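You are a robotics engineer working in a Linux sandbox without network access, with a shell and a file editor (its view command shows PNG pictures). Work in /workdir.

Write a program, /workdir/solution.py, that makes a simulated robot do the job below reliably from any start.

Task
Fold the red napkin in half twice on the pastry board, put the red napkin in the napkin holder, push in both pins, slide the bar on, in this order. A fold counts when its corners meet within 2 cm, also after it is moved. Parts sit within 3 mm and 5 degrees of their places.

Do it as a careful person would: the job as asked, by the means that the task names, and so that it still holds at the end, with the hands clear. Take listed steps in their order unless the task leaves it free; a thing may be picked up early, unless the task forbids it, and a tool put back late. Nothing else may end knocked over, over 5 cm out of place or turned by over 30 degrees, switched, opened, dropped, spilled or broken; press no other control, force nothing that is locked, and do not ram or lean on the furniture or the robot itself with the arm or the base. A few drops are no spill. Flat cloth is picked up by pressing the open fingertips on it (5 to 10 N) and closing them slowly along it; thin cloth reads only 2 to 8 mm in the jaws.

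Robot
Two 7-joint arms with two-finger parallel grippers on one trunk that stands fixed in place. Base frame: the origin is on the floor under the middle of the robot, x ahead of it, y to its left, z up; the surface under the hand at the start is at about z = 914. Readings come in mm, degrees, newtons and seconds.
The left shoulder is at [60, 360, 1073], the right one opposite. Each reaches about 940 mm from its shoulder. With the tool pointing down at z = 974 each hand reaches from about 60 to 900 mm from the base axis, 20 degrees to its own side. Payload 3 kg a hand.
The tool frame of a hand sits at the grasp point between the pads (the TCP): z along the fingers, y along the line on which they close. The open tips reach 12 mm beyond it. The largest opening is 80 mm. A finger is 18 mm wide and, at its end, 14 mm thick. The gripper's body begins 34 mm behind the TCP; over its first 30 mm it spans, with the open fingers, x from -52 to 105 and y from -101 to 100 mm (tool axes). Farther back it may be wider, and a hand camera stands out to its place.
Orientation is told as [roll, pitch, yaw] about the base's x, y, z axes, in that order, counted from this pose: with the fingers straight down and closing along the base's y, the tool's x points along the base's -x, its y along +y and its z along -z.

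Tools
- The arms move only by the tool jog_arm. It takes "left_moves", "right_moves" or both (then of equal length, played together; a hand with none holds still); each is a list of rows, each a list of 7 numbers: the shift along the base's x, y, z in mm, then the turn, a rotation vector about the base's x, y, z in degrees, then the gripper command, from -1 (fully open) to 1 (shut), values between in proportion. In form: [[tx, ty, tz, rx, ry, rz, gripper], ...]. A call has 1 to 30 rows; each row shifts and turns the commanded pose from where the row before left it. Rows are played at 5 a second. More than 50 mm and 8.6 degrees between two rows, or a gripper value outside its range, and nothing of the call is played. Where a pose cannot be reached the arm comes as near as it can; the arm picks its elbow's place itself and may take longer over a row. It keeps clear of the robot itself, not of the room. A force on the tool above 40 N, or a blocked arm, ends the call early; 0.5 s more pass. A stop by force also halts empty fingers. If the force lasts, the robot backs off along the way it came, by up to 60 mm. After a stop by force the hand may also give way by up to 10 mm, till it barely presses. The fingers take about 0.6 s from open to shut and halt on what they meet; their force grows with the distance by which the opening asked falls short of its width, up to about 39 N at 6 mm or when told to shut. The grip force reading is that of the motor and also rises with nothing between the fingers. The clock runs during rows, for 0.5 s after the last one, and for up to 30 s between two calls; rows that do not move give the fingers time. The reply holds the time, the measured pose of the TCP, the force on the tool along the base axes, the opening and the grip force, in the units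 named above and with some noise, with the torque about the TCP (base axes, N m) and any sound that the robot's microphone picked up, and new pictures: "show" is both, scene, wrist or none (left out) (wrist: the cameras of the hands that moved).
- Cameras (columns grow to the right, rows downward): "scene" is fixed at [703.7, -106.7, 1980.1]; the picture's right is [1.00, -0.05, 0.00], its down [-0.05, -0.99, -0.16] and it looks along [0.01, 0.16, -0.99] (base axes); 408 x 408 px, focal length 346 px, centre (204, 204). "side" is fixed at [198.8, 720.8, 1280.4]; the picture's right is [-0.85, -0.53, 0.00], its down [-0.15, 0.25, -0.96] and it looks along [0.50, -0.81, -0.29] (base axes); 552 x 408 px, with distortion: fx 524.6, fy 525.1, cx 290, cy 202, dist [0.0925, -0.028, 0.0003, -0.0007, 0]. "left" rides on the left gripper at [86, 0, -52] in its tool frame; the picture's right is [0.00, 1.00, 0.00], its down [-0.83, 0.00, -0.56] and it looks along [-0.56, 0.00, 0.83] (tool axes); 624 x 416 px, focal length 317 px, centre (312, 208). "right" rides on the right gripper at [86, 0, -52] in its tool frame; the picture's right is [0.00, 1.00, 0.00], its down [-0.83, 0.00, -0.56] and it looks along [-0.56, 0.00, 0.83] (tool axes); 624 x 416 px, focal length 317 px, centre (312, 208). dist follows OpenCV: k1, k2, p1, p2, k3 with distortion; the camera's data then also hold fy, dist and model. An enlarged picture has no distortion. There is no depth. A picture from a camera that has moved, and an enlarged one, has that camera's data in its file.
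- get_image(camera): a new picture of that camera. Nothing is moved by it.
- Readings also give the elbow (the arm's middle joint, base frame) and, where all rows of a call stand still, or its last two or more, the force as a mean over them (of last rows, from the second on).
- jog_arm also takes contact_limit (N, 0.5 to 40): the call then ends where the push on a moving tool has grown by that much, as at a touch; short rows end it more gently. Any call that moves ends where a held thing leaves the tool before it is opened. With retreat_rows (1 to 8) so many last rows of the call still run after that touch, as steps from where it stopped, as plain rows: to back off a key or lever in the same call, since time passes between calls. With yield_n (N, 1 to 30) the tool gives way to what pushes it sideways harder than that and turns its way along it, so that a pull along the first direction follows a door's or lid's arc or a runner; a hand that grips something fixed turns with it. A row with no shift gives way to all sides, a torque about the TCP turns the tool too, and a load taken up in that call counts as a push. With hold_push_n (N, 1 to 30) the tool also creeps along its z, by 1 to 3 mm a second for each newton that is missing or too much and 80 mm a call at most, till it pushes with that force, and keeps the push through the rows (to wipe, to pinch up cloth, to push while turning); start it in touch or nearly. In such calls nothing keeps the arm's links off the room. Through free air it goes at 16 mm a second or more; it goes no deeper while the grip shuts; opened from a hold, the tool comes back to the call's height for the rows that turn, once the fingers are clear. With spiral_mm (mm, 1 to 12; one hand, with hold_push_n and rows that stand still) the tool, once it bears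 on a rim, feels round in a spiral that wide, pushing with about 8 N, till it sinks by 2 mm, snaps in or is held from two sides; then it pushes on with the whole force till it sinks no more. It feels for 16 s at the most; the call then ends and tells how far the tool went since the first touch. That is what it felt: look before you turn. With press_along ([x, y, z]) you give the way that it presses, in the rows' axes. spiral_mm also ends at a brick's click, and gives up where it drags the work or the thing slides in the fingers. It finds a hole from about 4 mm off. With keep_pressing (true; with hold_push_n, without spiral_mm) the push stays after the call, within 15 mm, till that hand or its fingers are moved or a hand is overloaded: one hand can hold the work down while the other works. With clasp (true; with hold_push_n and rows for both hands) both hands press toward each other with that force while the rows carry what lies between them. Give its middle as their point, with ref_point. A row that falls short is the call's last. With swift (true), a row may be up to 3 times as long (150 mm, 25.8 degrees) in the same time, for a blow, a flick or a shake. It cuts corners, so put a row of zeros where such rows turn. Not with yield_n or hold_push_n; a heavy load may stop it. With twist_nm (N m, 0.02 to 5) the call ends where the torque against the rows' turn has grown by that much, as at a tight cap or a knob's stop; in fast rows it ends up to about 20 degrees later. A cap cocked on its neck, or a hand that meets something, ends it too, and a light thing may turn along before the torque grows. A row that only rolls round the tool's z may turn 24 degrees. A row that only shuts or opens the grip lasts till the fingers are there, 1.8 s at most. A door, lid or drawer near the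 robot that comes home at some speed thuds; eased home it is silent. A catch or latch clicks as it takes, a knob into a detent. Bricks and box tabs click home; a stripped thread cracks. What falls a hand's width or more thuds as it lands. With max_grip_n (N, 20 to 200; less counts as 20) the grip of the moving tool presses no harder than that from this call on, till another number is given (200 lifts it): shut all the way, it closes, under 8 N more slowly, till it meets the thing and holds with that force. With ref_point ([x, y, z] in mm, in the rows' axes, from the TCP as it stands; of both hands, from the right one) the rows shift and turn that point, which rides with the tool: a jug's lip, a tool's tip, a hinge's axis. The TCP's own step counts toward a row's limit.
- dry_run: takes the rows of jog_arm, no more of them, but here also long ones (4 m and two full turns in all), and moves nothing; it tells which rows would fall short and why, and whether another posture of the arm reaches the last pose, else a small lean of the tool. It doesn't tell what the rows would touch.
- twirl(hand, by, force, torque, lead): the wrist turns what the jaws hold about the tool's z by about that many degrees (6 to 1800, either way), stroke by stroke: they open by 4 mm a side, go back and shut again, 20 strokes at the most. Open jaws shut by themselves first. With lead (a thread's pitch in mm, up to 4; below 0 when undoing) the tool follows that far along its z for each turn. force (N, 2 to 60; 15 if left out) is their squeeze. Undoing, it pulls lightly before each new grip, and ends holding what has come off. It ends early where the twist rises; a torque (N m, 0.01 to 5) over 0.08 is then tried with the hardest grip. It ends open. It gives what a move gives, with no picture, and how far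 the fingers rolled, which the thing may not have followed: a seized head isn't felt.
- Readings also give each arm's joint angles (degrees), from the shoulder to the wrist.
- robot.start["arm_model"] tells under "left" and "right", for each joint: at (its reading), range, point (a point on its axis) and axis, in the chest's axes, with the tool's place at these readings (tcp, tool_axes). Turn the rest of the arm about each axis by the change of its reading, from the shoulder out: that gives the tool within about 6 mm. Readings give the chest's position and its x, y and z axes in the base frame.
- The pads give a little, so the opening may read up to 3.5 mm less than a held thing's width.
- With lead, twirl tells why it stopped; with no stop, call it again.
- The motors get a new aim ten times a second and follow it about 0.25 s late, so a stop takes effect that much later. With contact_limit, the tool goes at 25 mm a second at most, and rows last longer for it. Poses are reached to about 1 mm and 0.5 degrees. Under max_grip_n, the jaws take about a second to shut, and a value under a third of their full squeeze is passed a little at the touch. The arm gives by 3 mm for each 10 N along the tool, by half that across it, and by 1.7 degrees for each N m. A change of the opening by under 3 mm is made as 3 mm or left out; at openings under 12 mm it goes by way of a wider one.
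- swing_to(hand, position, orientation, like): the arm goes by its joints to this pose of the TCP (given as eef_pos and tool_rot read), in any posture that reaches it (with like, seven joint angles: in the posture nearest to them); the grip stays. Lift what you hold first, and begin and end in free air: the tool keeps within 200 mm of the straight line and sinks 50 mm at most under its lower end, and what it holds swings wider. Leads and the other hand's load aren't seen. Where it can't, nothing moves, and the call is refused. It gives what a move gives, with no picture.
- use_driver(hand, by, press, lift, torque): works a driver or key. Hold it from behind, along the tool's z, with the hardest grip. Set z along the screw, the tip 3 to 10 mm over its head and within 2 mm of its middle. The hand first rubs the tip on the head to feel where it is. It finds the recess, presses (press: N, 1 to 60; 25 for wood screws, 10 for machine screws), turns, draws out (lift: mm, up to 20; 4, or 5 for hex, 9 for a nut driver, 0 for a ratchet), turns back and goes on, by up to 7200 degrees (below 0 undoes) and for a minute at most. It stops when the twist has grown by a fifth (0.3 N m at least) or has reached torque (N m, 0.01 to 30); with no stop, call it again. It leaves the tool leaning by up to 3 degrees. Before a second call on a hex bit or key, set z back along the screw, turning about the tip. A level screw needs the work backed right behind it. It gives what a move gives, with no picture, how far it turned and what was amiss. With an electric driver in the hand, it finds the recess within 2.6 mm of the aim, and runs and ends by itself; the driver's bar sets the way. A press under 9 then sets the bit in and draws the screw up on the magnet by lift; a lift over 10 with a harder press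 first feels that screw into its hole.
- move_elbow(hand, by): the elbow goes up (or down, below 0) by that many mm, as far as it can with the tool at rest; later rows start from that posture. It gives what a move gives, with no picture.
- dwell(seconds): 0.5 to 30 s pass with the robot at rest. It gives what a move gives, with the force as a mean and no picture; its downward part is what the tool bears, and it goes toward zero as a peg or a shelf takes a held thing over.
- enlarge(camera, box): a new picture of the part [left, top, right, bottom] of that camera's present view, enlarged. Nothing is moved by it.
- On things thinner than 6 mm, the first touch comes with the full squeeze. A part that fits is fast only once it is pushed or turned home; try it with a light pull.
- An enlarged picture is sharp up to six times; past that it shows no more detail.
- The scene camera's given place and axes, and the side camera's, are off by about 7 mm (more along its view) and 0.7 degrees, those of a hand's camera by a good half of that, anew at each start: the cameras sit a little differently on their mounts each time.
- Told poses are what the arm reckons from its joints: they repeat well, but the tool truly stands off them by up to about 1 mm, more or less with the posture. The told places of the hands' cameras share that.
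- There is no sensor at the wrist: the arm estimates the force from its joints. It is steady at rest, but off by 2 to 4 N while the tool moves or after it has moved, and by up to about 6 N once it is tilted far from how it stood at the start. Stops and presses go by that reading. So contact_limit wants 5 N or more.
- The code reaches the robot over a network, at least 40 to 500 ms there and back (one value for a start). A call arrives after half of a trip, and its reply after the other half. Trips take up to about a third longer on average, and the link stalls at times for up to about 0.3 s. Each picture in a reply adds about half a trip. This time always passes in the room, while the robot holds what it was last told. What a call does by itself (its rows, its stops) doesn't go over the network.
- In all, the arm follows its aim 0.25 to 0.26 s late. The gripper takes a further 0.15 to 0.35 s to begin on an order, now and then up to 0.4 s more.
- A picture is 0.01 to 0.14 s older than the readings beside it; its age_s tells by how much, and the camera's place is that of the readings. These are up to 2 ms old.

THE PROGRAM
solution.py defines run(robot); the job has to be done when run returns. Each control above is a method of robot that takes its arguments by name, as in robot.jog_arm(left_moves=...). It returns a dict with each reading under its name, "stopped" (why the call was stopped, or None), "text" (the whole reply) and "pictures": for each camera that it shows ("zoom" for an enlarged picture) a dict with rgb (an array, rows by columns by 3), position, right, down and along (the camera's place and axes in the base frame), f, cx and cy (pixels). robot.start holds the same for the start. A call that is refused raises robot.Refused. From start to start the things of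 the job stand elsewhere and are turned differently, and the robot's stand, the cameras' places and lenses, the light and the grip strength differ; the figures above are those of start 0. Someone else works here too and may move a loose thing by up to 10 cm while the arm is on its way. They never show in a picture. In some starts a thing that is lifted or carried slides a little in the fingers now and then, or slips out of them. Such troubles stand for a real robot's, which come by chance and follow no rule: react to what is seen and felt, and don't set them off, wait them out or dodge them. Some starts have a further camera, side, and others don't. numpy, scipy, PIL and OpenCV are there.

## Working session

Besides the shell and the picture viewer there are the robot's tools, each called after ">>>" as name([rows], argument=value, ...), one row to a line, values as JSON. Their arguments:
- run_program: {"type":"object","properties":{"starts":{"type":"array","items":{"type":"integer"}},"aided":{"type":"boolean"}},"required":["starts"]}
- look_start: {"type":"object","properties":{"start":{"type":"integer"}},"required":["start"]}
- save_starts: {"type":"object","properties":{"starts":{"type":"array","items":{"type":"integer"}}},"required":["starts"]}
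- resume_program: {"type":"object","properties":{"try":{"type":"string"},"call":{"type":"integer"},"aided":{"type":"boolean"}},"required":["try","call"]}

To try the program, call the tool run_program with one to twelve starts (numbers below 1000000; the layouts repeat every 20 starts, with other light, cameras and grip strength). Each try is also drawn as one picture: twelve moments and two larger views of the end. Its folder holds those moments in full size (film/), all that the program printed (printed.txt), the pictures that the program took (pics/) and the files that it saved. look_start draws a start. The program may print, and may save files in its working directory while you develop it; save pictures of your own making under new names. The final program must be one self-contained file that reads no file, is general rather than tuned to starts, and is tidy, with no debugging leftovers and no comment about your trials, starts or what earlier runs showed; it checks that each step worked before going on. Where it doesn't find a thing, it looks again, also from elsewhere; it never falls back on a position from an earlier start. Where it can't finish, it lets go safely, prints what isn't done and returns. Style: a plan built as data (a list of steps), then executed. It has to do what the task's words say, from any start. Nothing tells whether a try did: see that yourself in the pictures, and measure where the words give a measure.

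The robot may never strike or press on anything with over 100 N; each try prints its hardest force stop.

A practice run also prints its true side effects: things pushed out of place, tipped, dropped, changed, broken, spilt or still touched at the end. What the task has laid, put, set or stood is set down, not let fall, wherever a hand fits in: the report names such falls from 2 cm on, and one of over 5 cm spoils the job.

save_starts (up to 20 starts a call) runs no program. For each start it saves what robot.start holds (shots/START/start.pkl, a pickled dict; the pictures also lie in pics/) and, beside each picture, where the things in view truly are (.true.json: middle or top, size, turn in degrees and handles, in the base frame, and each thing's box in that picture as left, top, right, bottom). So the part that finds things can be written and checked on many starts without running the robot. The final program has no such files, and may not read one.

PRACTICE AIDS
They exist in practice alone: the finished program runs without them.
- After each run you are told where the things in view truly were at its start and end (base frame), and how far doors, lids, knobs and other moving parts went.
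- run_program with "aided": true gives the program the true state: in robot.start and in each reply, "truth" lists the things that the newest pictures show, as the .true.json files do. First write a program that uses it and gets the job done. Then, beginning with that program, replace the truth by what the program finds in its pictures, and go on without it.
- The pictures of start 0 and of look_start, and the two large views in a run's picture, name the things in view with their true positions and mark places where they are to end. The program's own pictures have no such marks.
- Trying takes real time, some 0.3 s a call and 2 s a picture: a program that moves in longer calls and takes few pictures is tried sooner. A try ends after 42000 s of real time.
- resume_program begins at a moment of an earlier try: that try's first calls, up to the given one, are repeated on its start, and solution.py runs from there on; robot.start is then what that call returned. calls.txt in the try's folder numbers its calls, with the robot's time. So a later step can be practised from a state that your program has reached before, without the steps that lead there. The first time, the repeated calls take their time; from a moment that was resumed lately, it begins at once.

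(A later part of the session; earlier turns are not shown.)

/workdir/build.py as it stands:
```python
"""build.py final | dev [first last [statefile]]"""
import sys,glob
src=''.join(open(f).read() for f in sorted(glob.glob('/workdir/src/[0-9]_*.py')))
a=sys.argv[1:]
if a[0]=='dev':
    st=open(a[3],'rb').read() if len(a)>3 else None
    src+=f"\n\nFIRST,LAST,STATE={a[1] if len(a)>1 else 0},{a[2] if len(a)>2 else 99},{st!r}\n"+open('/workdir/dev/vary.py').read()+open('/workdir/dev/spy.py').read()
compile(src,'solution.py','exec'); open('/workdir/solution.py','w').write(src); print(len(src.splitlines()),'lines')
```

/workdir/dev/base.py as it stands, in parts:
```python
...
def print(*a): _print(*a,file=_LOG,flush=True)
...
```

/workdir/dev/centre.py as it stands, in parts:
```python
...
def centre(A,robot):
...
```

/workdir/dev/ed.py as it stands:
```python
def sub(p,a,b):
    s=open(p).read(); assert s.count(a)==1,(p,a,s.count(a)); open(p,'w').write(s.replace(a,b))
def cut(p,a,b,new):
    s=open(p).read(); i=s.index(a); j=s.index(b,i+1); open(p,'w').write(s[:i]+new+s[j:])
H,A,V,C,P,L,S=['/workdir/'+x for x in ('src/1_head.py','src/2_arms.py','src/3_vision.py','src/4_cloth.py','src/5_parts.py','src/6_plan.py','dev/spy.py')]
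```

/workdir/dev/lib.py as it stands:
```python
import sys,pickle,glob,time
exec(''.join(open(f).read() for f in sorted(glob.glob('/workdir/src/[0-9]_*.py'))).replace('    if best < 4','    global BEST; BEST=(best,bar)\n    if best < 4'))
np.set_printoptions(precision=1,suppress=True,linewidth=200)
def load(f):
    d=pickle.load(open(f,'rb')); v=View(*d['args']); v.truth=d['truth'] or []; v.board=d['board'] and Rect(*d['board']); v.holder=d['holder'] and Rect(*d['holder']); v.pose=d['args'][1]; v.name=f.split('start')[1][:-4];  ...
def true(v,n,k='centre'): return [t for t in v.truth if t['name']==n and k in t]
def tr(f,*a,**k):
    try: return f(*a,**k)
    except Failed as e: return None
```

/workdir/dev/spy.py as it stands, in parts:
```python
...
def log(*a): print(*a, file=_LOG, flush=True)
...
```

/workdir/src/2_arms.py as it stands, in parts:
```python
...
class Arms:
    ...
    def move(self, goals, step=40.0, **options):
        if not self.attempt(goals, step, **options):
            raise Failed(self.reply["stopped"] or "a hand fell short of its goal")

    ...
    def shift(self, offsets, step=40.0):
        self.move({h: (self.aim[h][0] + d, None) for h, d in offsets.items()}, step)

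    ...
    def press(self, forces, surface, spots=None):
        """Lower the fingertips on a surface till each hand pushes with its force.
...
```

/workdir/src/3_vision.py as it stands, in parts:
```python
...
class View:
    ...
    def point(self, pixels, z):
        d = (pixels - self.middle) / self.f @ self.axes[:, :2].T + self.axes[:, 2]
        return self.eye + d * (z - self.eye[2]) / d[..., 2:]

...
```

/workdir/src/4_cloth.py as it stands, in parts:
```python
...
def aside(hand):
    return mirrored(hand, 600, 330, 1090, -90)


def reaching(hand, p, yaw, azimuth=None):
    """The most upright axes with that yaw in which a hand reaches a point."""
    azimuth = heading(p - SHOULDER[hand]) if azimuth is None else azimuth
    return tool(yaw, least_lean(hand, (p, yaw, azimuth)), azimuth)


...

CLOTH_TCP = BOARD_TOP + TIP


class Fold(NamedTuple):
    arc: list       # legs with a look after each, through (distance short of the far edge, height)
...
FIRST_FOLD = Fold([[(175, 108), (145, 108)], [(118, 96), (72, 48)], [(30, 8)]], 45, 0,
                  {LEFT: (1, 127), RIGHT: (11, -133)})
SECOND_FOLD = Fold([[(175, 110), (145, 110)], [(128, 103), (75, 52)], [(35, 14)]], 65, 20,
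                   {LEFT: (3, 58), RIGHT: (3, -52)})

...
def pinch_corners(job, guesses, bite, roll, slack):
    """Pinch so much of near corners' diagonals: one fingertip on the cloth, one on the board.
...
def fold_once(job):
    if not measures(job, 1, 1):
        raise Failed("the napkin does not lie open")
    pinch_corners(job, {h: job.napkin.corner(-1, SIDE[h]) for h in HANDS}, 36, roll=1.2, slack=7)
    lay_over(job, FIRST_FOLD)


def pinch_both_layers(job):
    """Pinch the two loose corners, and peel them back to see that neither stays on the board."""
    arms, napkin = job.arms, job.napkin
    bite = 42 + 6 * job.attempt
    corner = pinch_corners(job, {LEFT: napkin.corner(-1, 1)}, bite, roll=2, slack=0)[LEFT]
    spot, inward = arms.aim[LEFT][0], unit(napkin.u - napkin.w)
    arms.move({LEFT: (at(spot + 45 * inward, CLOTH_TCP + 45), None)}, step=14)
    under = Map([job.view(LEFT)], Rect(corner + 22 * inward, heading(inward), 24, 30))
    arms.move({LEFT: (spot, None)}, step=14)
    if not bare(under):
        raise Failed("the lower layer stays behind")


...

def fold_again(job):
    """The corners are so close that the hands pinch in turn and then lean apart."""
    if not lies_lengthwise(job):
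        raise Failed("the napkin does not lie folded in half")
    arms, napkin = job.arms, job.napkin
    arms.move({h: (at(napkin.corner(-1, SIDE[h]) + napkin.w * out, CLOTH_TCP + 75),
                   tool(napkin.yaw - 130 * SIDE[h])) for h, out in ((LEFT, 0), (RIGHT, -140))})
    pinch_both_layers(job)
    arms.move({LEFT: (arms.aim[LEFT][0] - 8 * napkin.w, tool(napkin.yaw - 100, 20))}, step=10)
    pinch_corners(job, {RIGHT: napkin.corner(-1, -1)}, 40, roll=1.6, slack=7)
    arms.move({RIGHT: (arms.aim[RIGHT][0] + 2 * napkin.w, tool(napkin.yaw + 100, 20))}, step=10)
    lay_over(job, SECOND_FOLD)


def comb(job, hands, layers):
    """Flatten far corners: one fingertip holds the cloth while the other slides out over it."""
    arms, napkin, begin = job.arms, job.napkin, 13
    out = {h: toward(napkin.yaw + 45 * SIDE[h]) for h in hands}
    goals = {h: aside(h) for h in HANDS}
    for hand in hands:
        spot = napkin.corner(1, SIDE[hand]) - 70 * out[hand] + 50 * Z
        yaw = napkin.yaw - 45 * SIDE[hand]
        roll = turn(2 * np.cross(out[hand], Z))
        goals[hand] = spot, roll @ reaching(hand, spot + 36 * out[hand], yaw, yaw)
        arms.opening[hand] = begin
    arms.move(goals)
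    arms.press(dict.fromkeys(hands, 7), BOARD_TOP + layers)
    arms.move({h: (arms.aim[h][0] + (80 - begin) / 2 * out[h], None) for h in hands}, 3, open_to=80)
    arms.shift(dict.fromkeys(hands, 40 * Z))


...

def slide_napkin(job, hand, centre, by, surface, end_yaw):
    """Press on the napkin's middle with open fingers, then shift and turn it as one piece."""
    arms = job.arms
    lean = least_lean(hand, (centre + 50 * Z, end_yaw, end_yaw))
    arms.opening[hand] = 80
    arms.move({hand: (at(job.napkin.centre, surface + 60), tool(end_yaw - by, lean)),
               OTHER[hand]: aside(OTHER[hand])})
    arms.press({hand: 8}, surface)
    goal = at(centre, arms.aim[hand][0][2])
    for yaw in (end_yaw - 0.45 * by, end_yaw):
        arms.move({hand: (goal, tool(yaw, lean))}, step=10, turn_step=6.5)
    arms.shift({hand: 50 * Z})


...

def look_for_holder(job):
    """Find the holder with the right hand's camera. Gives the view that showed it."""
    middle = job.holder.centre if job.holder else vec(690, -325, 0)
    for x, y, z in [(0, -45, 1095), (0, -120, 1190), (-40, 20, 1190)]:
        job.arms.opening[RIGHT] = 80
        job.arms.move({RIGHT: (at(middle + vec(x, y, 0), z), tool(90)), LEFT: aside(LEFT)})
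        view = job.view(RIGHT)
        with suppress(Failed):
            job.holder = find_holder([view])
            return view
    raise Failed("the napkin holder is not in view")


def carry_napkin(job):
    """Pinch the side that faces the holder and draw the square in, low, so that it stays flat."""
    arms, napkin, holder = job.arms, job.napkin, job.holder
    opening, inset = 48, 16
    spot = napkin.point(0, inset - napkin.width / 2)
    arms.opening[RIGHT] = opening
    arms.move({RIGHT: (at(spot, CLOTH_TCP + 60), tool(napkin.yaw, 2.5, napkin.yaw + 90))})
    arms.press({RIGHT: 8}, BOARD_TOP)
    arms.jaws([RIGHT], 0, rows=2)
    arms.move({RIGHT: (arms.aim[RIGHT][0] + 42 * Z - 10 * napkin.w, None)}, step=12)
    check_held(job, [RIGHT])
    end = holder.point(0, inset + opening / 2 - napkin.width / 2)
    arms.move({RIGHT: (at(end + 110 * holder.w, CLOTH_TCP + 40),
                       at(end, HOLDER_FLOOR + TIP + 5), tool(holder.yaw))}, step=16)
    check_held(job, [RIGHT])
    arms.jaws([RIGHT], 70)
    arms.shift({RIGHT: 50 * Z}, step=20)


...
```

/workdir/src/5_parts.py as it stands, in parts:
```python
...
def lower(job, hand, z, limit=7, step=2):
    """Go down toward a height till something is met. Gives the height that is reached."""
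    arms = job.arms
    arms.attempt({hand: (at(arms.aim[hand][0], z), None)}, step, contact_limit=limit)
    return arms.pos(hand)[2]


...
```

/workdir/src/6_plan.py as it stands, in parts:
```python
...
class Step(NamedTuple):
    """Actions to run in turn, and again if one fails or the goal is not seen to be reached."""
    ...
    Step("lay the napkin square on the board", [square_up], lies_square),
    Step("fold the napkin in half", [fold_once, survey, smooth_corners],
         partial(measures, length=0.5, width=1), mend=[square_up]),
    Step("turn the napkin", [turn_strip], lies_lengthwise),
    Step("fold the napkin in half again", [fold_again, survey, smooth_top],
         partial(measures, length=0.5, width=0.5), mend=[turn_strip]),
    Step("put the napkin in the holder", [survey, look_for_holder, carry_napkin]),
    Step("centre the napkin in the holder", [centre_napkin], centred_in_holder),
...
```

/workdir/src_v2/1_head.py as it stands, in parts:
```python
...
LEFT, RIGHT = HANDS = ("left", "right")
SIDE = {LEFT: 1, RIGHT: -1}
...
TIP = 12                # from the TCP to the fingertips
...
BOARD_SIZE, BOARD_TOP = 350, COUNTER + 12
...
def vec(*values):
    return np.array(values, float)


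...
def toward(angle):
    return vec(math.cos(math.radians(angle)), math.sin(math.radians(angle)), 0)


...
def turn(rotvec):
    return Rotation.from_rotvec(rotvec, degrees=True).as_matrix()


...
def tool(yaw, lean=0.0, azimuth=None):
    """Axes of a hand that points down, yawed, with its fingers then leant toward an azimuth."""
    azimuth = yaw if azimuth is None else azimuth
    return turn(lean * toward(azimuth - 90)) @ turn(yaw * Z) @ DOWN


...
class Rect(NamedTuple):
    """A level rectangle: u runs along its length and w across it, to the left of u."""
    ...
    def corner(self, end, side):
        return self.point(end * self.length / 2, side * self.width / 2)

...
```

```bash
cd /workdir && cp -r src src_v3 && cat > /tmp/e.py <<'EOF'
exec(open('dev/ed.py').read())
sub(C,'{LEFT: (1, 127), RIGHT: (11, -133)}','{LEFT: (2, 131), RIGHT: (4, -129)}')
sub(C,'{LEFT: (3, 58), RIGHT: (3, -52)}','{LEFT: (1, 54), RIGHT: (4, -56)}')
sub(C,'CLOTH_TCP = BOARD_TOP + TIP\n','CLOTH_TCP = BOARD_TOP + TIP\nBITE1 = 36\nBITE2 = 42\n')
sub(C,'for h in HANDS}, 36, roll','for h in HANDS}, BITE1, roll')
cut(C,'def pinch_both_layers','def fold_again','')
sub(C,'    pinch_both_layers(job)\n','    pinch_corners(job, {LEFT: napkin.corner(-1, 1)}, BITE2, roll=2, slack=0)\n')
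sub(C,'{RIGHT: napkin.corner(-1, -1)}, 40','{RIGHT: napkin.corner(-1, -1) - 8 * napkin.u}, 40')
cut(C,'def comb(','def slide_napkin','''def comb(job, hands, layers, slant, inset):
    """Flatten far corners: one fingertip holds the cloth while the other slides out over it."""
    arms, napkin, begin = job.arms, job.napkin, 13
    out = {h: toward(napkin.yaw + slant * SIDE[h]) for h in hands}
    goals = {h: aside(h) for h in HANDS}
    for hand in hands:
        spot = napkin.corner(1, SIDE[hand]) - inset * out[hand] + 50 * Z
        yaw = napkin.yaw + (slant - 90) * SIDE[hand]
        roll = turn(2 * np.cross(out[hand], Z))
        goals[hand] = spot, roll @ reaching(hand, spot + 36 * out[hand], yaw, yaw)
        arms.opening[hand] = begin
    arms.move(goals)
    arms.press(dict.fromkeys(hands, 7), BOARD_TOP + layers)
    arms.move({h: (arms.aim[h][0] + (80 - begin) / 2 * out[h], None) for h in hands}, 3, open_to=80)
    arms.shift(dict.fromkeys(hands, 40 * Z))


def smooth_corners(job):
    comb(job, HANDS, 1, slant=22, inset=78)


def smooth_corners2(job):
    comb(job, HANDS, 1, slant=55, inset=74)


def press_crease(job):
    """Flatten the second crease, which swings the upper half into line with the lower."""
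    arms, napkin = job.arms, job.napkin
    arms.opening[RIGHT] = 80
    arms.move({RIGHT: (napkin.point(15 - napkin.length / 2, 0, 70), tool(napkin.yaw)),
               LEFT: aside(LEFT)})
    arms.press({RIGHT: 8}, BOARD_TOP + 4)
    arms.shift({RIGHT: 50 * Z})


def smooth_top(job):
    for hand in HANDS:
        comb(job, [hand], 3, slant=45, inset=72)


''')
sub(C,'def look_for_holder(job):','''def turn_square(job):
    """Turn the second crease, which wraps all four layers, toward the holder."""
    board = job.board
    slide_napkin(job, RIGHT, board.point(np.clip(700 - board.centre[0], -60, 0), -20),
                 board.yaw + 92 - job.napkin.yaw, BOARD_TOP + 4, board.yaw + 92)


def look_for_holder(job):''')
sub(C,'Pinch the side that faces the holder','Pinch the crease that faces the holder')
sub(L,'[fold_once, survey, smooth_corners]','[fold_once, survey, smooth_corners, smooth_corners2]')
sub(L,'[fold_again, survey, smooth_top]','[fold_again, survey, press_crease, smooth_top]')
sub(L,'''    Step("put the napkin in the holder"''','''    Step("turn the napkin's crease toward the holder", [survey, turn_square]),
    Step("put the napkin in the holder"''')
EOF
python3 /tmp/e.py; cat > dev/vary.py <<'EOF'
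SHOTS=['fold_once','smooth_corners','smooth_corners2','turn_strip','fold_again','press_crease','smooth_top','turn_square','carry_napkin','centre_napkin']
PROBE=[]
TRACE=['fit_mount','find_board','napkin_rect','napkin_corner','find_holder','upright_pins','exact_socket','find_bar','bar_on_board','lying_pin','find_checks']
def VARY(key):
    global BITE1,BITE2
    k=[0,1,3,4,7,9,11,13,14,15,17,19].index(key)
    BITE1=[27,31,36][k%3]; BITE2=[42,36][k%2]
    log('VARY',BITE1,BITE2)
EOF
python3 build.py dev 0 8; cat > /tmp/t.py <<'EOF'
exec(open('dev/lib.py').read())
# reach of the combs for the farthest boards
for bx,by in ((817,-31),(809,14),(807,-38)):
  for yw in (0,10,20):
    n=Rect(vec(bx-5-74,by,928),yw,149,298)
    o=[]
    for h in HANDS:
      for slant,inset in ((22,78),(55,74)):
        out=toward(n.yaw+slant*SIDE[h]); spot=n.corner(1,SIDE[h])-inset*out+50*Z; yaw=n.yaw+(slant-90)*SIDE[h]
        o.append(tr(least_lean,h,(spot+36*out,yaw,yaw)))
    print(bx,by,yw,o)
EOF
python3 /tmp/t.py
```

```text
1451 lines
817 -31 0 [0, 0, 0, 0]
817 -31 10 [0, 0, 0, 1]
817 -31 20 [0, 0, 5, 8]
809 14 0 [0, 0, 0, 0]
809 14 10 [0, 0, 0, 2]
809 14 20 [0, 0, 9, 10]
807 -38 0 [0, 0, 0, 0]
807 -38 10 [0, 0, 0, 0]
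807 -38 20 [0, 0, 0, 4]
```

```bash
cd /workdir && python3 - <<'EOF'
exec(open('dev/ed.py').read())
sub(C,'''    comb(job, HANDS, 1, slant=55, inset=74)''','''    for hand in HANDS:
        comb(job, [hand], 1, slant=58, inset=70)''')
EOF
python3 build.py dev 0 8
```

```text
1452 lines
```

>>> run_program(starts=[20,21,23,24,27,29,31,33,34,35,37,39], aided=true)

```text
start 20: the program ran to its end; ended at 245 s after 170 calls; force stops 0; side effects: none; picture: runs/019_start20/film.png
truly, at the start (base frame, mm): red napkin middle [755.0, 17.0, 927.0], its own corners [[606.0, 157.0, 915.0], [612.0, -124.0, 915.0], [905.0, -128.0, 927.0], [900.0, 166.0, 927.0]], 97% lying open; pastry board top [809.0, 14.0, 926.0], turned -89.0 degrees; napkin holder top [690.0, -300.0, 922.0], turned 0.0 degrees; weight bar middle [666.0, 314.0, 923.0], turned -3.0 degrees; brass pin middle [647.0, 370.0, 946.0], turned -92.0 degrees; brass pin middle [697.0, 368.0, 946.0], turned -92.0 degrees; napkin holder middle [690.0, -300.0, 927.0], turned 0.0 degrees; bottle stopper middle [661.0, 253.0, 924.0], turned -174.0 degrees; pin block middle [672.0, 369.0, 924.0], turned -2.0 degrees; pastry board middle [809.0, 14.0, 920.0], turned -89.0 degrees; cutlery drawer middle [736.0, -255.0, 786.0], slid to 0.0 (shut 0.0, open 380.0)
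truly, at the end (base frame, mm): red napkin middle [692.0, -306.0, 926.0], its own corners [[644.0, -233.0, 924.0], [633.0, -240.0, 925.0], [609.0, -234.0, 923.0], [615.0, -250.0, 932.0]], 27% lying open; pastry board top [810.0, 14.0, 926.0], turned -89.0 degrees; napkin holder top [690.0, -300.0, 922.0], turned 0.0 degrees; weight bar middle [666.0, 314.0, 923.0], turned -3.0 degrees; brass pin middle [647.0, 370.0, 946.0], turned -92.0 degrees; brass pin middle [697.0, 368.0, 946.0], turned -92.0 degrees; napkin holder middle [690.0, -300.0, 927.0], turned 0.0 degrees; pin block middle [672.0, 369.0, 924.0], turned -2.0 degrees; bottle stopper middle [661.0, 253.0, 924.0], turned -174.0 degrees; cutlery drawer middle [736.0, -255.0, 786.0], slid to 0.0 (shut 0.0, open 380.0); towel drawer middle [737.0, 172.0, 787.0], slid to 0.0 (shut 0.0, open 380.0); wrap drawer middle [740.0, 527.0, 789.0], slid to 0.0 (shut 0.0, open 380.0); pastry board middle [810.0, 14.0, 920.0], turned -89.0 degrees; tea towel middle [960.0, 501.0, 917.0], its own corners [[793.0, 615.0, 915.0], [795.0, 611.0, 917.0], [802.0, 612.0, 918.0], [807.0, 612.0, 920.0]], 27% lying open
truly, parts that move: cutlery drawer slides from 0 (shut) to 380 (open) mm: 0 at the start, 0 to 0 on the way, 0 at the end; towel drawer slides from 0 (shut) to 380 (open) mm: 0 at the start, 0 to 0 on the way, 0 at the end; wrap drawer slides from 0 (shut) to 380 (open) mm: 0 at the start, 0 to 0 on the way, 0 at the end
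Done.

start 21: the program ran to its end; ended at 272 s after 179 calls; force stops 0; side effects: none; picture: runs/019_start21/film.png
truly, at the start (base frame, mm): red napkin middle [717.0, -50.0, 925.0], its own corners [[574.0, 98.0, 915.0], [568.0, -184.0, 915.0], [860.0, -201.0, 927.0], [869.0, 93.0, 927.0]], 97% lying open; pastry board top [807.0, -32.0, 926.0], turned -87.0 degrees; napkin holder top [690.0, -350.0, 922.0], turned 0.0 degrees; weight bar middle [697.0, 270.0, 923.0], turned 7.0 degrees; brass pin middle [674.0, 371.0, 946.0], turned -110.0 degrees; brass pin middle [721.0, 354.0, 946.0], turned -110.0 degrees; bottle stopper middle [661.0, 203.0, 924.0], turned -174.0 degrees; pin block middle [697.0, 363.0, 924.0], turned -20.0 degrees; napkin holder middle [690.0, -350.0, 927.0], turned 0.0 degrees; pastry board middle [807.0, -32.0, 920.0], turned -87.0 degrees; towel drawer middle [737.0, 122.0, 787.0], slid to 0.0 (shut 0.0, open 380.0); cutlery drawer middle [736.0, -305.0, 786.0], slid to 0.0 (shut 0.0, open 380.0)
truly, at the end (base frame, mm): red napkin middle [693.0, -354.0, 925.0], its own corners [[640.0, -280.0, 925.0], [642.0, -283.0, 924.0], [616.0, -277.0, 923.0], [616.0, -299.0, 932.0]], 27% lying open; pastry board top [808.0, -32.0, 926.0], turned -87.0 degrees; napkin holder top [690.0, -350.0, 922.0], turned 0.0 degrees; weight bar middle [697.0, 270.0, 923.0], turned 7.0 degrees; brass pin middle [674.0, 371.0, 946.0], turned -110.0 degrees; brass pin middle [721.0, 354.0, 946.0], turned -110.0 degrees; napkin holder middle [690.0, -350.0, 927.0], turned 0.0 degrees; pin block middle [697.0, 363.0, 924.0], turned -20.0 degrees; bottle stopper middle [661.0, 203.0, 924.0], turned -174.0 degrees; tea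 towel middle [960.0, 451.0, 917.0], its own corners [[793.0, 565.0, 915.0], [795.0, 561.0, 917.0], [802.0, 562.0, 918.0], [807.0, 562.0, 920.0]], 27% lying open; pastry board middle [808.0, -32.0, 920.0], turned -87.0 degrees
truly, parts that move: towel drawer slides from 0 (shut) to 380 (open) mm: 0 at the start, 0 to 0 on the way, 0 at the end; cutlery drawer slides from 0 (shut) to 380 (open) mm: 0 at the start, 0 to 0 on the way, 0 at the end; wrap drawer slides from 0 (shut) to 380 (open) mm: 0 at the start, 0 to 0 on the way, 0 at the end
Done.

start 23: the program ran to its end; ended at 274 s after 206 calls; force stops 0; side effects: none; picture: runs/019_start23/film.png
truly, at the start (base frame, mm): red napkin middle [757.0, 26.0, 928.0], its own corners [[609.0, 171.0, 927.0], [607.0, -110.0, 927.0], [903.0, -122.0, 927.0], [907.0, 171.0, 927.0]], 98% lying open; pastry board top [743.0, 17.0, 926.0], turned -89.0 degrees; napkin holder top [690.0, -300.0, 922.0], turned 0.0 degrees; weight bar middle [683.0, 329.0, 923.0], turned -3.0 degrees; brass pin middle [636.0, 402.0, 946.0], turned -103.0 degrees; brass pin middle [685.0, 391.0, 946.0], turned -103.0 degrees; pin block middle [661.0, 397.0, 924.0], turned -13.0 degrees; bottle stopper middle [661.0, 254.0, 924.0], turned -174.0 degrees; napkin holder middle [690.0, -300.0, 927.0], turned 0.0 degrees; pastry board middle [743.0, 17.0, 920.0], turned -89.0 degrees
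truly, at the end (base frame, mm): red napkin middle [682.0, -310.0, 926.0], its own corners [[611.0, -233.0, 923.0], [620.0, -245.0, 924.0], [619.0, -241.0, 923.0], [615.0, -242.0, 932.0]], 26% lying open; pastry board top [767.0, 20.0, 926.0], turned -90.0 degrees; napkin holder top [690.0, -300.0, 922.0], turned 0.0 degrees; weight bar middle [683.0, 329.0, 923.0], turned -3.0 degrees; brass pin middle [636.0, 402.0, 946.0], turned -103.0 degrees; brass pin middle [685.0, 391.0, 946.0], turned -103.0 degrees; napkin holder middle [690.0, -300.0, 927.0], turned 0.0 degrees; pin block middle [661.0, 397.0, 924.0], turned -13.0 degrees; bottle stopper middle [661.0, 254.0, 924.0], turned -174.0 degrees; cutlery drawer middle [736.0, -255.0, 786.0], slid to 0.0 (shut 0.0, open 380.0); towel drawer middle [737.0, 172.0, 787.0], slid to 0.0 (shut 0.0, open 380.0); wrap drawer middle [740.0, 527.0, 789.0], slid to 0.0 (shut 0.0, open 380.0); pastry board middle [767.0, 20.0, 920.0], turned -90.0 degrees; tea towel middle [960.0, 502.0, 917.0], its own corners [[793.0, 616.0, 915.0], [795.0, 611.0, 917.0], [802.0, 612.0, 918.0], [806.0, 612.0, 920.0]], 27% lying open
truly, parts that move: cutlery drawer slides from 0 (shut) to 380 (open) mm: 0 at the start, 0 to 0 on the way, 0 at the end; towel drawer slides from 0 (shut) to 380 (open) mm: 0 at the start, 0 to 0 on the way, 0 at the end; wrap drawer slides from 0 (shut) to 380 (open) mm: 0 at the start, 0 to 0 on the way, 0 at the end
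fold the napkin in half again: the right hand holds nothing
Done.

start 24: the program ran to its end; ended at 278 s after 177 calls; force stops 0; side effects: none; picture: runs/019_start24/film.png
truly, at the start (base frame, mm): red napkin middle [714.0, 8.0, 928.0], its own corners [[561.0, 148.0, 927.0], [568.0, -133.0, 927.0], [864.0, -136.0, 926.0], [859.0, 158.0, 927.0]], 98% lying open; pastry board top [716.0, 43.0, 926.0], turned -91.0 degrees; napkin holder top [690.0, -300.0, 922.0], turned 0.0 degrees; weight bar middle [689.0, 304.0, 923.0], turned 2.0 degrees; brass pin middle [613.0, 409.0, 946.0], turned -127.0 degrees; brass pin middle [654.0, 379.0, 946.0], turned -127.0 degrees; pin block middle [634.0, 394.0, 924.0], turned -37.0 degrees; bottle stopper middle [661.0, 253.0, 924.0], turned -174.0 degrees; napkin holder middle [690.0, -300.0, 927.0], turned 0.0 degrees; pastry board middle [716.0, 43.0, 920.0], turned -91.0 degrees; towel drawer middle [737.0, 172.0, 787.0], slid to 0.0 (shut 0.0, open 380.0)
truly, at the end (base frame, mm): red napkin middle [692.0, -303.0, 926.0], its own corners [[646.0, -230.0, 924.0], [632.0, -239.0, 924.0], [609.0, -221.0, 923.0], [620.0, -244.0, 924.0]], 28% lying open; pastry board top [727.0, 47.0, 926.0], turned -92.0 degrees; napkin holder top [690.0, -300.0, 922.0], turned 0.0 degrees; weight bar middle [689.0, 304.0, 923.0], turned 2.0 degrees; brass pin middle [613.0, 409.0, 946.0], turned -127.0 degrees; brass pin middle [654.0, 379.0, 946.0], turned -127.0 degrees; napkin holder middle [690.0, -300.0, 927.0], turned 0.0 degrees; pin block middle [634.0, 394.0, 924.0], turned -37.0 degrees; bottle stopper middle [661.0, 253.0, 924.0], turned -174.0 degrees; cutlery drawer middle [736.0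, -255.0, 786.0], slid to 0.0 (shut 0.0, open 380.0); pastry board middle [727.0, 47.0, 920.0], turned -92.0 degrees; towel drawer middle [737.0, 172.0, 787.0], slid to 0.0 (shut 0.0, open 380.0); wrap drawer middle [740.0, 527.0, 789.0], slid to 0.0 (shut 0.0, open 380.0); tea towel middle [960.0, 501.0, 917.0], its own corners [[793.0, 615.0, 915.0], [795.0, 611.0, 917.0], [802.0, 612.0, 918.0], [807.0, 612.0, 920.0]], 27% lying open
truly, parts that move: towel drawer slides from 0 (shut) to 380 (open) mm: 0 at the start, 0 to 0 on the way, 0 at the end; cutlery drawer slides from 0 (shut) to 380 (open) mm: 0 at the start, 0 to 0 on the way, 0 at the end; wrap drawer slides from 0 (shut) to 380 (open) mm: 0 at the start, 0 to 0 on the way, 0 at the end
Done.

start 27: the program ran to its end; ended at 256 s after 174 calls; force stops 0; side effects: none; picture: runs/019_start27/film.png
truly, at the start (base frame, mm): red napkin middle [752.0, -31.0, 927.0], its own corners [[602.0, 110.0, 920.0], [606.0, -171.0, 927.0], [902.0, -176.0, 927.0], [898.0, 118.0, 927.0]], 98% lying open; pastry board top [784.0, -22.0, 926.0], turned -93.0 degrees; napkin holder top [690.0, -350.0, 922.0], turned 0.0 degrees; weight bar middle [572.0, 313.0, 923.0], turned 88.0 degrees; brass pin middle [673.0, 274.0, 946.0], turned -74.0 degrees; brass pin middle [721.0, 288.0, 946.0], turned -74.0 degrees; bottle stopper middle [661.0, 203.0, 924.0], turned -174.0 degrees; pin block middle [697.0, 281.0, 924.0], turned 16.0 degrees; napkin holder middle [690.0, -350.0, 927.0], turned 0.0 degrees
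truly, at the end (base frame, mm): red napkin middle [683.0, -348.0, 925.0], its own corners [[619.0, -277.0, 935.0], [617.0, -273.0, 929.0], [610.0, -271.0, 923.0], [619.0, -290.0, 930.0]], 27% lying open; pastry board top [796.0, -15.0, 926.0], turned -95.0 degrees; napkin holder top [690.0, -350.0, 922.0], turned 0.0 degrees; weight bar middle [572.0, 313.0, 923.0], turned 88.0 degrees; brass pin middle [673.0, 274.0, 946.0], turned -74.0 degrees; brass pin middle [721.0, 288.0, 946.0], turned -74.0 degrees; napkin holder middle [690.0, -350.0, 927.0], turned 0.0 degrees; pin block middle [697.0, 281.0, 924.0], turned 16.0 degrees; bottle stopper middle [661.0, 203.0, 924.0], turned -174.0 degrees; cutlery drawer middle [736.0, -305.0, 786.0], slid to 0.0 (shut 0.0, open 380.0); wrap drawer middle [740.0, 477.0, 789.0], slid to 0.0 (shut 0.0, open 380.0); towel drawer middle [737.0, 122.0, 787.0], slid to 0.0 (shut 0.0, open 380.0); tea towel middle [960.0, 451.0, 917.0], its own corners [[793.0, 565.0, 915.0], [795.0, 561.0, 917.0], [802.0, 562.0, 918.0], [807.0, 562.0, 920.0]], 27% lying open; pastry board middle [796.0, -15.0, 920.0], turned -95.0 degrees
truly, parts that move: cutlery drawer slides from 0 (shut) to 380 (open) mm: 0 at the start, 0 to 0 on the way, 0 at the end; towel drawer slides from 0 (shut) to 380 (open) mm: 0 at the start, 0 to 0 on the way, 0 at the end; wrap drawer slides from 0 (shut) to 380 (open) mm: 0 at the start, 0 to 0 on the way, 0 at the end
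Done.

start 29: the program ran to its end; ended at 223 s after 166 calls; force stops 0; side effects: none; picture: runs/019_start29/film.png
truly, at the start (base frame, mm): red napkin middle [746.0, 9.0, 928.0], its own corners [[603.0, 159.0, 927.0], [591.0, -122.0, 927.0], [887.0, -144.0, 927.0], [901.0, 149.0, 926.0]], 98% lying open; pastry board top [714.0, 13.0, 926.0], turned -91.0 degrees; napkin holder top [690.0, -300.0, 922.0], turned 0.0 degrees; weight bar middle [822.0, 307.0, 923.0], turned 4.0 degrees; brass pin middle [677.0, 406.0, 946.0], turned -117.0 degrees; brass pin middle [722.0, 383.0, 946.0], turned -117.0 degrees; bottle stopper middle [661.0, 253.0, 924.0], turned -174.0 degrees; pin block middle [699.0, 394.0, 924.0], turned -27.0 degrees; napkin holder middle [690.0, -300.0, 927.0], turned 0.0 degrees; pastry board middle [714.0, 13.0, 920.0], turned -91.0 degrees
truly, at the end (base frame, mm): red napkin middle [688.0, -311.0, 925.0], its own corners [[624.0, -232.0, 930.0], [631.0, -233.0, 927.0], [628.0, -230.0, 923.0], [618.0, -250.0, 931.0]], 26% lying open; pastry board top [715.0, 13.0, 926.0], turned -91.0 degrees; napkin holder top [690.0, -300.0, 922.0], turned 0.0 degrees; weight bar middle [822.0, 307.0, 923.0], turned 4.0 degrees; brass pin middle [677.0, 406.0, 946.0], turned -117.0 degrees; brass pin middle [722.0, 383.0, 946.0], turned -117.0 degrees; napkin holder middle [690.0, -300.0, 927.0], turned 0.0 degrees; bottle stopper middle [661.0, 253.0, 924.0], turned -174.0 degrees; pin block middle [699.0, 394.0, 924.0], turned -27.0 degrees; cutlery drawer middle [736.0, -255.0, 786.0], slid to 0.0 (shut 0.0, open 380.0); towel drawer middle [737.0, 172.0, 787.0], slid to 0.0 (shut 0.0, open 380.0); pastry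 board middle [715.0, 13.0, 920.0], turned -91.0 degrees; wrap drawer middle [740.0, 527.0, 789.0], slid to 0.0 (shut 0.0, open 380.0); tea towel middle [960.0, 501.0, 917.0], its own corners [[793.0, 615.0, 915.0], [795.0, 611.0, 917.0], [802.0, 612.0, 918.0], [807.0, 612.0, 920.0]], 27% lying open
truly, parts that move: cutlery drawer slides from 0 (shut) to 380 (open) mm: 0 at the start, 0 to 0 on the way, 0 at the end; towel drawer slides from 0 (shut) to 380 (open) mm: 0 at the start, 0 to 0 on the way, 0 at the end; wrap drawer slides from 0 (shut) to 380 (open) mm: 0 at the start, 0 to 0 on the way, 0 at the end
Done.

start 31: the program ran to its end; ended at 401 s after 264 calls; force stops 0; side effects: none; picture: runs/019_start31/film.png
truly, at the start (base frame, mm): red napkin middle [728.0, 9.0, 928.0], its own corners [[563.0, 133.0, 927.0], [596.0, -146.0, 927.0], [892.0, -120.0, 927.0], [858.0, 172.0, 927.0]], 98% lying open; pastry board top [736.0, 25.0, 926.0], turned -88.0 degrees; napkin holder top [690.0, -300.0, 922.0], turned 0.0 degrees; weight bar middle [727.0, 319.0, 923.0], turned 6.0 degrees; brass pin middle [599.0, 405.0, 946.0], turned -109.0 degrees; brass pin middle [647.0, 388.0, 946.0], turned -109.0 degrees; napkin holder middle [690.0, -300.0, 927.0], turned 0.0 degrees; pin block middle [623.0, 396.0, 924.0], turned -19.0 degrees; bottle stopper middle [661.0, 253.0, 924.0], turned -174.0 degrees; pastry board middle [736.0, 25.0, 920.0], turned -88.0 degrees; cutlery drawer middle [736.0, -255.0, 786.0], slid to 0.0 (shut 0.0, open 380.0)
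truly, at the end (base frame, mm): red napkin middle [685.0, -313.0, 926.0], its own corners [[617.0, -234.0, 923.0], [636.0, -240.0, 924.0], [620.0, -235.0, 923.0], [626.0, -253.0, 927.0]], 26% lying open; pastry board top [761.0, 7.0, 926.0], turned -88.0 degrees; napkin holder top [690.0, -300.0, 922.0], turned 0.0 degrees; weight bar middle [727.0, 319.0, 923.0], turned 6.0 degrees; brass pin middle [599.0, 405.0, 946.0], turned -109.0 degrees; brass pin middle [647.0, 388.0, 946.0], turned -109.0 degrees; napkin holder middle [690.0, -300.0, 927.0], turned 0.0 degrees; pin block middle [623.0, 396.0, 924.0], turned -19.0 degrees; bottle stopper middle [661.0, 253.0, 924.0], turned -174.0 degrees; cutlery drawer middle [736.0, -255.0, 786.0], slid to 0.0 (shut 0.0, open 380.0); towel drawer middle [737.0, 172.0, 787.0], slid to 0.0 (shut 0.0, open 380.0); wrap drawer middle [740.0, 527.0, 789.0], slid to 0.0 (shut 0.0, open 380.0); pastry board middle [761.0, 7.0, 920.0], turned -88.0 degrees; tea towel middle [960.0, 501.0, 917.0], its own corners [[793.0, 615.0, 915.0], [795.0, 611.0, 917.0], [802.0, 612.0, 918.0], [807.0, 612.0, 920.0]], 27% lying open
truly, parts that move: cutlery drawer slides from 0 (shut) to 380 (open) mm: 0 at the start, 0 to 0 on the way, 0 at the end; towel drawer slides from 0 (shut) to 380 (open) mm: 0 at the start, 0 to 0 on the way, 0 at the end; wrap drawer slides from 0 (shut) to 380 (open) mm: 0 at the start, 0 to 0 on the way, 0 at the end
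fold the napkin in half again: the right hand holds nothing
fold the napkin in half again: the right hand holds nothing
Done.

start 33: the program ran to its end; ended at 232 s after 176 calls; force stops 0; side effects: none; picture: runs/019_start33/film.png
truly, at the start (base frame, mm): red napkin middle [744.0, -12.0, 928.0], its own corners [[596.0, 133.0, 927.0], [593.0, -148.0, 927.0], [889.0, -161.0, 927.0], [894.0, 132.0, 927.0]], 99% lying open; pastry board top [763.0, -20.0, 926.0], turned -87.0 degrees; napkin holder top [690.0, -350.0, 922.0], turned 0.0 degrees; weight bar middle [701.0, 270.0, 923.0], turned 5.0 degrees; brass pin middle [646.0, 379.0, 946.0], turned -100.0 degrees; brass pin middle [696.0, 371.0, 946.0], turned -100.0 degrees; bottle stopper middle [661.0, 203.0, 924.0], turned -174.0 degrees; pin block middle [671.0, 375.0, 924.0], turned -10.0 degrees; napkin holder middle [690.0, -350.0, 927.0], turned 0.0 degrees; pastry board middle [763.0, -20.0, 920.0], turned -87.0 degrees
truly, at the end (base frame, mm): red napkin middle [687.0, -353.0, 926.0], its own corners [[626.0, -283.0, 930.0], [627.0, -283.0, 928.0], [615.0, -276.0, 923.0], [617.0, -296.0, 935.0]], 25% lying open; pastry board top [764.0, -20.0, 926.0], turned -87.0 degrees; napkin holder top [690.0, -350.0, 922.0], turned 0.0 degrees; weight bar middle [701.0, 270.0, 923.0], turned 5.0 degrees; brass pin middle [646.0, 379.0, 946.0], turned -100.0 degrees; brass pin middle [696.0, 371.0, 946.0], turned -100.0 degrees; napkin holder middle [690.0, -350.0, 927.0], turned 0.0 degrees; pin block middle [671.0, 375.0, 924.0], turned -10.0 degrees; bottle stopper middle [661.0, 203.0, 924.0], turned -174.0 degrees; tea towel middle [960.0, 451.0, 917.0], its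 own corners [[793.0, 565.0, 915.0], [795.0, 561.0, 917.0], [802.0, 562.0, 918.0], [807.0, 562.0, 920.0]], 27% lying open; pastry board middle [764.0, -20.0, 920.0], turned -87.0 degrees
truly, parts that move: towel drawer slides from 0 (shut) to 380 (open) mm: 0 at the start, 0 to 0 on the way, 0 at the end; cutlery drawer slides from 0 (shut) to 380 (open) mm: 0 at the start, 0 to 0 on the way, 0 at the end; wrap drawer slides from 0 (shut) to 380 (open) mm: 0 at the start, 0 to 0 on the way, 0 at the end
Done.

start 34: the program ran to its end; ended at 255 s after 171 calls; force stops 0; side effects: none; picture: runs/019_start34/film.png
truly, at the start (base frame, mm): red napkin middle [747.0, -16.0, 926.0], its own corners [[592.0, 119.0, 915.0], [615.0, -165.0, 915.0], [903.0, -152.0, 927.0], [886.0, 140.0, 927.0]], 96% lying open; pastry board top [817.0, -31.0, 926.0], turned -89.0 degrees; napkin holder top [690.0, -350.0, 922.0], turned 0.0 degrees; weight bar middle [666.0, 273.0, 923.0], turned 1.0 degrees; brass pin middle [682.0, 367.0, 946.0], turned -108.0 degrees; brass pin middle [730.0, 351.0, 946.0], turned -108.0 degrees; bottle stopper middle [661.0, 203.0, 924.0], turned -174.0 degrees; pin block middle [706.0, 359.0, 924.0], turned -18.0 degrees; napkin holder middle [690.0, -350.0, 927.0], turned 0.0 degrees
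truly, at the end (base frame, mm): red napkin middle [686.0, -363.0, 925.0], its own corners [[613.0, -286.0, 923.0], [629.0, -293.0, 924.0], [627.0, -290.0, 923.0], [613.0, -303.0, 939.0]], 27% lying open; pastry board top [826.0, -39.0, 926.0], turned -88.0 degrees; napkin holder top [690.0, -350.0, 922.0], turned 0.0 degrees; weight bar middle [666.0, 273.0, 923.0], turned 1.0 degrees; brass pin middle [682.0, 367.0, 946.0], turned -108.0 degrees; brass pin middle [730.0, 351.0, 946.0], turned -108.0 degrees; napkin holder middle [690.0, -350.0, 927.0], turned 0.0 degrees; pin block middle [706.0, 359.0, 924.0], turned -18.0 degrees; bottle stopper middle [661.0, 203.0, 924.0], turned -174.0 degrees; tea towel middle [960.0, 451.0, 917.0], its own corners [[793.0, 565.0, 915.0], [795.0, 561.0, 917.0], [802.0, 562.0, 918.0], [807.0, 562.0, 920.0]], 27% lying open; pastry board middle [826.0, -39.0, 920.0], turned -88.0 degrees
truly, parts that move: cutlery drawer slides from 0 (shut) to 380 (open) mm: 0 at the start, 0 to 0 on the way, 0 at the end; towel drawer slides from 0 (shut) to 380 (open) mm: 0 at the start, 0 to 0 on the way, 0 at the end; wrap drawer slides from 0 (shut) to 380 (open) mm: 0 at the start, 0 to 0 on the way, 0 at the end
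Done.

start 35: the program ran to its end; ended at 219 s after 175 calls; force stops 0; side effects: none; picture: runs/019_start35/film.png
truly, at the start (base frame, mm): red napkin middle [731.0, 3.0, 928.0], its own corners [[590.0, 155.0, 927.0], [574.0, -126.0, 927.0], [869.0, -153.0, 927.0], [888.0, 140.0, 927.0]], 97% lying open; pastry board top [754.0, 20.0, 926.0], turned -90.0 degrees; napkin holder top [690.0, -300.0, 922.0], turned 0.0 degrees; weight bar middle [713.0, 332.0, 923.0], turned -2.0 degrees; brass pin middle [668.0, 390.0, 946.0], turned -91.0 degrees; brass pin middle [718.0, 389.0, 946.0], turned -91.0 degrees; napkin holder middle [690.0, -300.0, 927.0], turned 0.0 degrees; bottle stopper middle [661.0, 253.0, 924.0], turned -174.0 degrees; pastry board middle [754.0, 20.0, 920.0], turned -90.0 degrees; pin block middle [693.0, 390.0, 924.0], turned -1.0 degrees; cutlery drawer middle [736.0, -255.0, 786.0], slid to 0.0 (shut 0.0, open 380.0); towel drawer middle [737.0, 172.0, 787.0], slid to 0.0 (shut 0.0, open 380.0)
truly, at the end (base frame, mm): red napkin middle [686.0, -309.0, 926.0], its own corners [[665.0, -230.0, 926.0], [679.0, -246.0, 925.0], [612.0, -231.0, 923.0], [610.0, -258.0, 924.0]], 26% lying open; pastry board top [754.0, 20.0, 926.0], turned -90.0 degrees; napkin holder top [690.0, -300.0, 922.0], turned 0.0 degrees; weight bar middle [713.0, 332.0, 923.0], turned -2.0 degrees; brass pin middle [668.0, 390.0, 946.0], turned -91.0 degrees; brass pin middle [718.0, 389.0, 946.0], turned -91.0 degrees; napkin holder middle [690.0, -300.0, 927.0], turned 0.0 degrees; bottle stopper middle [661.0, 253.0, 924.0], turned -174.0 degrees; pin block middle [693.0, 390.0, 924.0], turned -1.0 degrees; cutlery drawer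 middle [736.0, -255.0, 786.0], slid to 0.0 (shut 0.0, open 380.0); towel drawer middle [737.0, 172.0, 787.0], slid to 0.0 (shut 0.0, open 380.0); wrap drawer middle [740.0, 527.0, 789.0], slid to 0.0 (shut 0.0, open 380.0); pastry board middle [754.0, 20.0, 920.0], turned -90.0 degrees; tea towel middle [960.0, 501.0, 917.0], its own corners [[793.0, 615.0, 915.0], [795.0, 611.0, 917.0], [802.0, 612.0, 918.0], [807.0, 612.0, 920.0]], 27% lying open
truly, parts that move: cutlery drawer slides from 0 (shut) to 380 (open) mm: 0 at the start, 0 to 0 on the way, 0 at the end; towel drawer slides from 0 (shut) to 380 (open) mm: 0 at the start, 0 to 0 on the way, 0 at the end; wrap drawer slides from 0 (shut) to 380 (open) mm: 0 at the start, 0 to 0 on the way, 0 at the end
Done.

start 37: the program ran to its end; ended at 334 s after 250 calls; force stops 1, the hardest at 40 N; side effects: none; picture: runs/019_start37/film.png
truly, at the start (base frame, mm): red napkin middle [758.0, 42.0, 927.0], its own corners [[606.0, 182.0, 927.0], [612.0, -99.0, 927.0], [908.0, -103.0, 927.0], [904.0, 191.0, 927.0]], 98% lying open; pastry board top [742.0, 14.0, 926.0], turned -91.0 degrees; napkin holder top [690.0, -300.0, 922.0], turned 0.0 degrees; weight bar middle [728.0, 302.0, 923.0], turned 1.0 degrees; brass pin middle [608.0, 382.0, 946.0], turned -66.0 degrees; brass pin middle [654.0, 402.0, 946.0], turned -66.0 degrees; bottle stopper middle [661.0, 253.0, 924.0], turned -174.0 degrees; napkin holder middle [690.0, -300.0, 927.0], turned 0.0 degrees; pin block middle [631.0, 392.0, 924.0], turned 24.0 degrees; pastry board middle [742.0, 14.0, 920.0], turned -91.0 degrees
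truly, at the end (base frame, mm): red napkin middle [689.0, -309.0, 925.0], its own corners [[618.0, -240.0, 940.0], [625.0, -246.0, 923.0], [616.0, -240.0, 923.0], [626.0, -243.0, 936.0]], 26% lying open; pastry board top [770.0, 15.0, 926.0], turned -92.0 degrees; napkin holder top [690.0, -300.0, 922.0], turned 0.0 degrees; weight bar middle [728.0, 302.0, 923.0], turned 1.0 degrees; brass pin middle [608.0, 382.0, 946.0], turned -66.0 degrees; brass pin middle [654.0, 402.0, 946.0], turned -66.0 degrees; napkin holder middle [690.0, -300.0, 927.0], turned 0.0 degrees; pin block middle [631.0, 392.0, 924.0], turned 24.0 degrees; bottle stopper middle [661.0, 253.0, 924.0], turned -174.0 degrees; cutlery drawer middle [736.0, -255.0, 786.0], slid to 0.0 (shut 0.0, open 380.0); towel drawer middle [737.0, 172.0, 787.0], slid to 0.0 (shut 0.0, open 380.0); wrap drawer middle [740.0, 527.0, 789.0], slid to 0.0 (shut 0.0, open 380.0); pastry board middle [770.0, 15.0, 920.0], turned -92.0 degrees; tea towel middle [960.0, 501.0, 917.0], its own corners [[793.0, 615.0, 915.0], [795.0, 611.0, 917.0], [802.0, 612.0, 918.0], [807.0, 612.0, 920.0]], 27% lying open
truly, parts that move: cutlery drawer slides from 0 (shut) to 380 (open) mm: 0 at the start, 0 to 0 on the way, 0 at the end; towel drawer slides from 0 (shut) to 380 (open) mm: 0 at the start, 0 to 0 on the way, 0 at the end; wrap drawer slides from 0 (shut) to 380 (open) mm: 0 at the start, 0 to 0 on the way, 0 at the end
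fold the napkin in half again: the napkin's corner is not where it was
fold the napkin in half again: the right hand holds nothing
Done.

start 39: the program ran to its end; ended at 251 s after 178 calls; force stops 0; side effects: none; picture: runs/019_start39/film.png
truly, at the start (base frame, mm): red napkin middle [737.0, 0.0, 928.0], its own corners [[582.0, 137.0, 927.0], [593.0, -143.0, 927.0], [890.0, -142.0, 927.0], [880.0, 152.0, 927.0]], 98% lying open; pastry board top [768.0, 18.0, 926.0], turned -88.0 degrees; napkin holder top [690.0, -300.0, 922.0], turned 0.0 degrees; weight bar middle [676.0, 331.0, 923.0], turned -1.0 degrees; brass pin middle [695.0, 401.0, 946.0], turned -91.0 degrees; brass pin middle [745.0, 399.0, 946.0], turned -91.0 degrees; bottle stopper middle [661.0, 253.0, 924.0], turned -174.0 degrees; napkin holder middle [690.0, -300.0, 927.0], turned 0.0 degrees; pin block middle [720.0, 400.0, 924.0], turned -1.0 degrees; pastry board middle [768.0, 18.0, 920.0], turned -88.0 degrees; cutlery drawer middle [736.0, -255.0, 786.0], slid to 0.0 (shut 0.0, open 380.0)
truly, at the end (base frame, mm): red napkin middle [681.0, -301.0, 926.0], its own corners [[621.0, -234.0, 928.0], [614.0, -230.0, 934.0], [605.0, -224.0, 923.0], [619.0, -243.0, 928.0]], 26% lying open; pastry board top [775.0, 14.0, 926.0], turned -88.0 degrees; napkin holder top [690.0, -300.0, 922.0], turned 0.0 degrees; weight bar middle [676.0, 331.0, 923.0], turned -1.0 degrees; brass pin middle [695.0, 401.0, 946.0], turned -91.0 degrees; brass pin middle [745.0, 399.0, 946.0], turned -91.0 degrees; napkin holder middle [690.0, -300.0, 927.0], turned 0.0 degrees; bottle stopper middle [661.0, 253.0, 924.0], turned -174.0 degrees; pin block middle [720.0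, 400.0, 924.0], turned -1.0 degrees; cutlery drawer middle [736.0, -255.0, 786.0], slid to 0.0 (shut 0.0, open 380.0); towel drawer middle [737.0, 172.0, 787.0], slid to 0.0 (shut 0.0, open 380.0); pastry board middle [775.0, 14.0, 920.0], turned -88.0 degrees; tea towel middle [960.0, 501.0, 917.0], its own corners [[793.0, 615.0, 915.0], [795.0, 611.0, 917.0], [802.0, 612.0, 918.0], [807.0, 612.0, 920.0]], 27% lying open
truly, parts that move: cutlery drawer slides from 0 (shut) to 380 (open) mm: 0 at the start, 0 to 0 on the way, 0 at the end; towel drawer slides from 0 (shut) to 380 (open) mm: 0 at the start, 0 to 0 on the way, 0 at the end; wrap drawer slides from 0 (shut) to 380 (open) mm: 0 at the start, 0 to 0 on the way, 0 at the end
Done.
```

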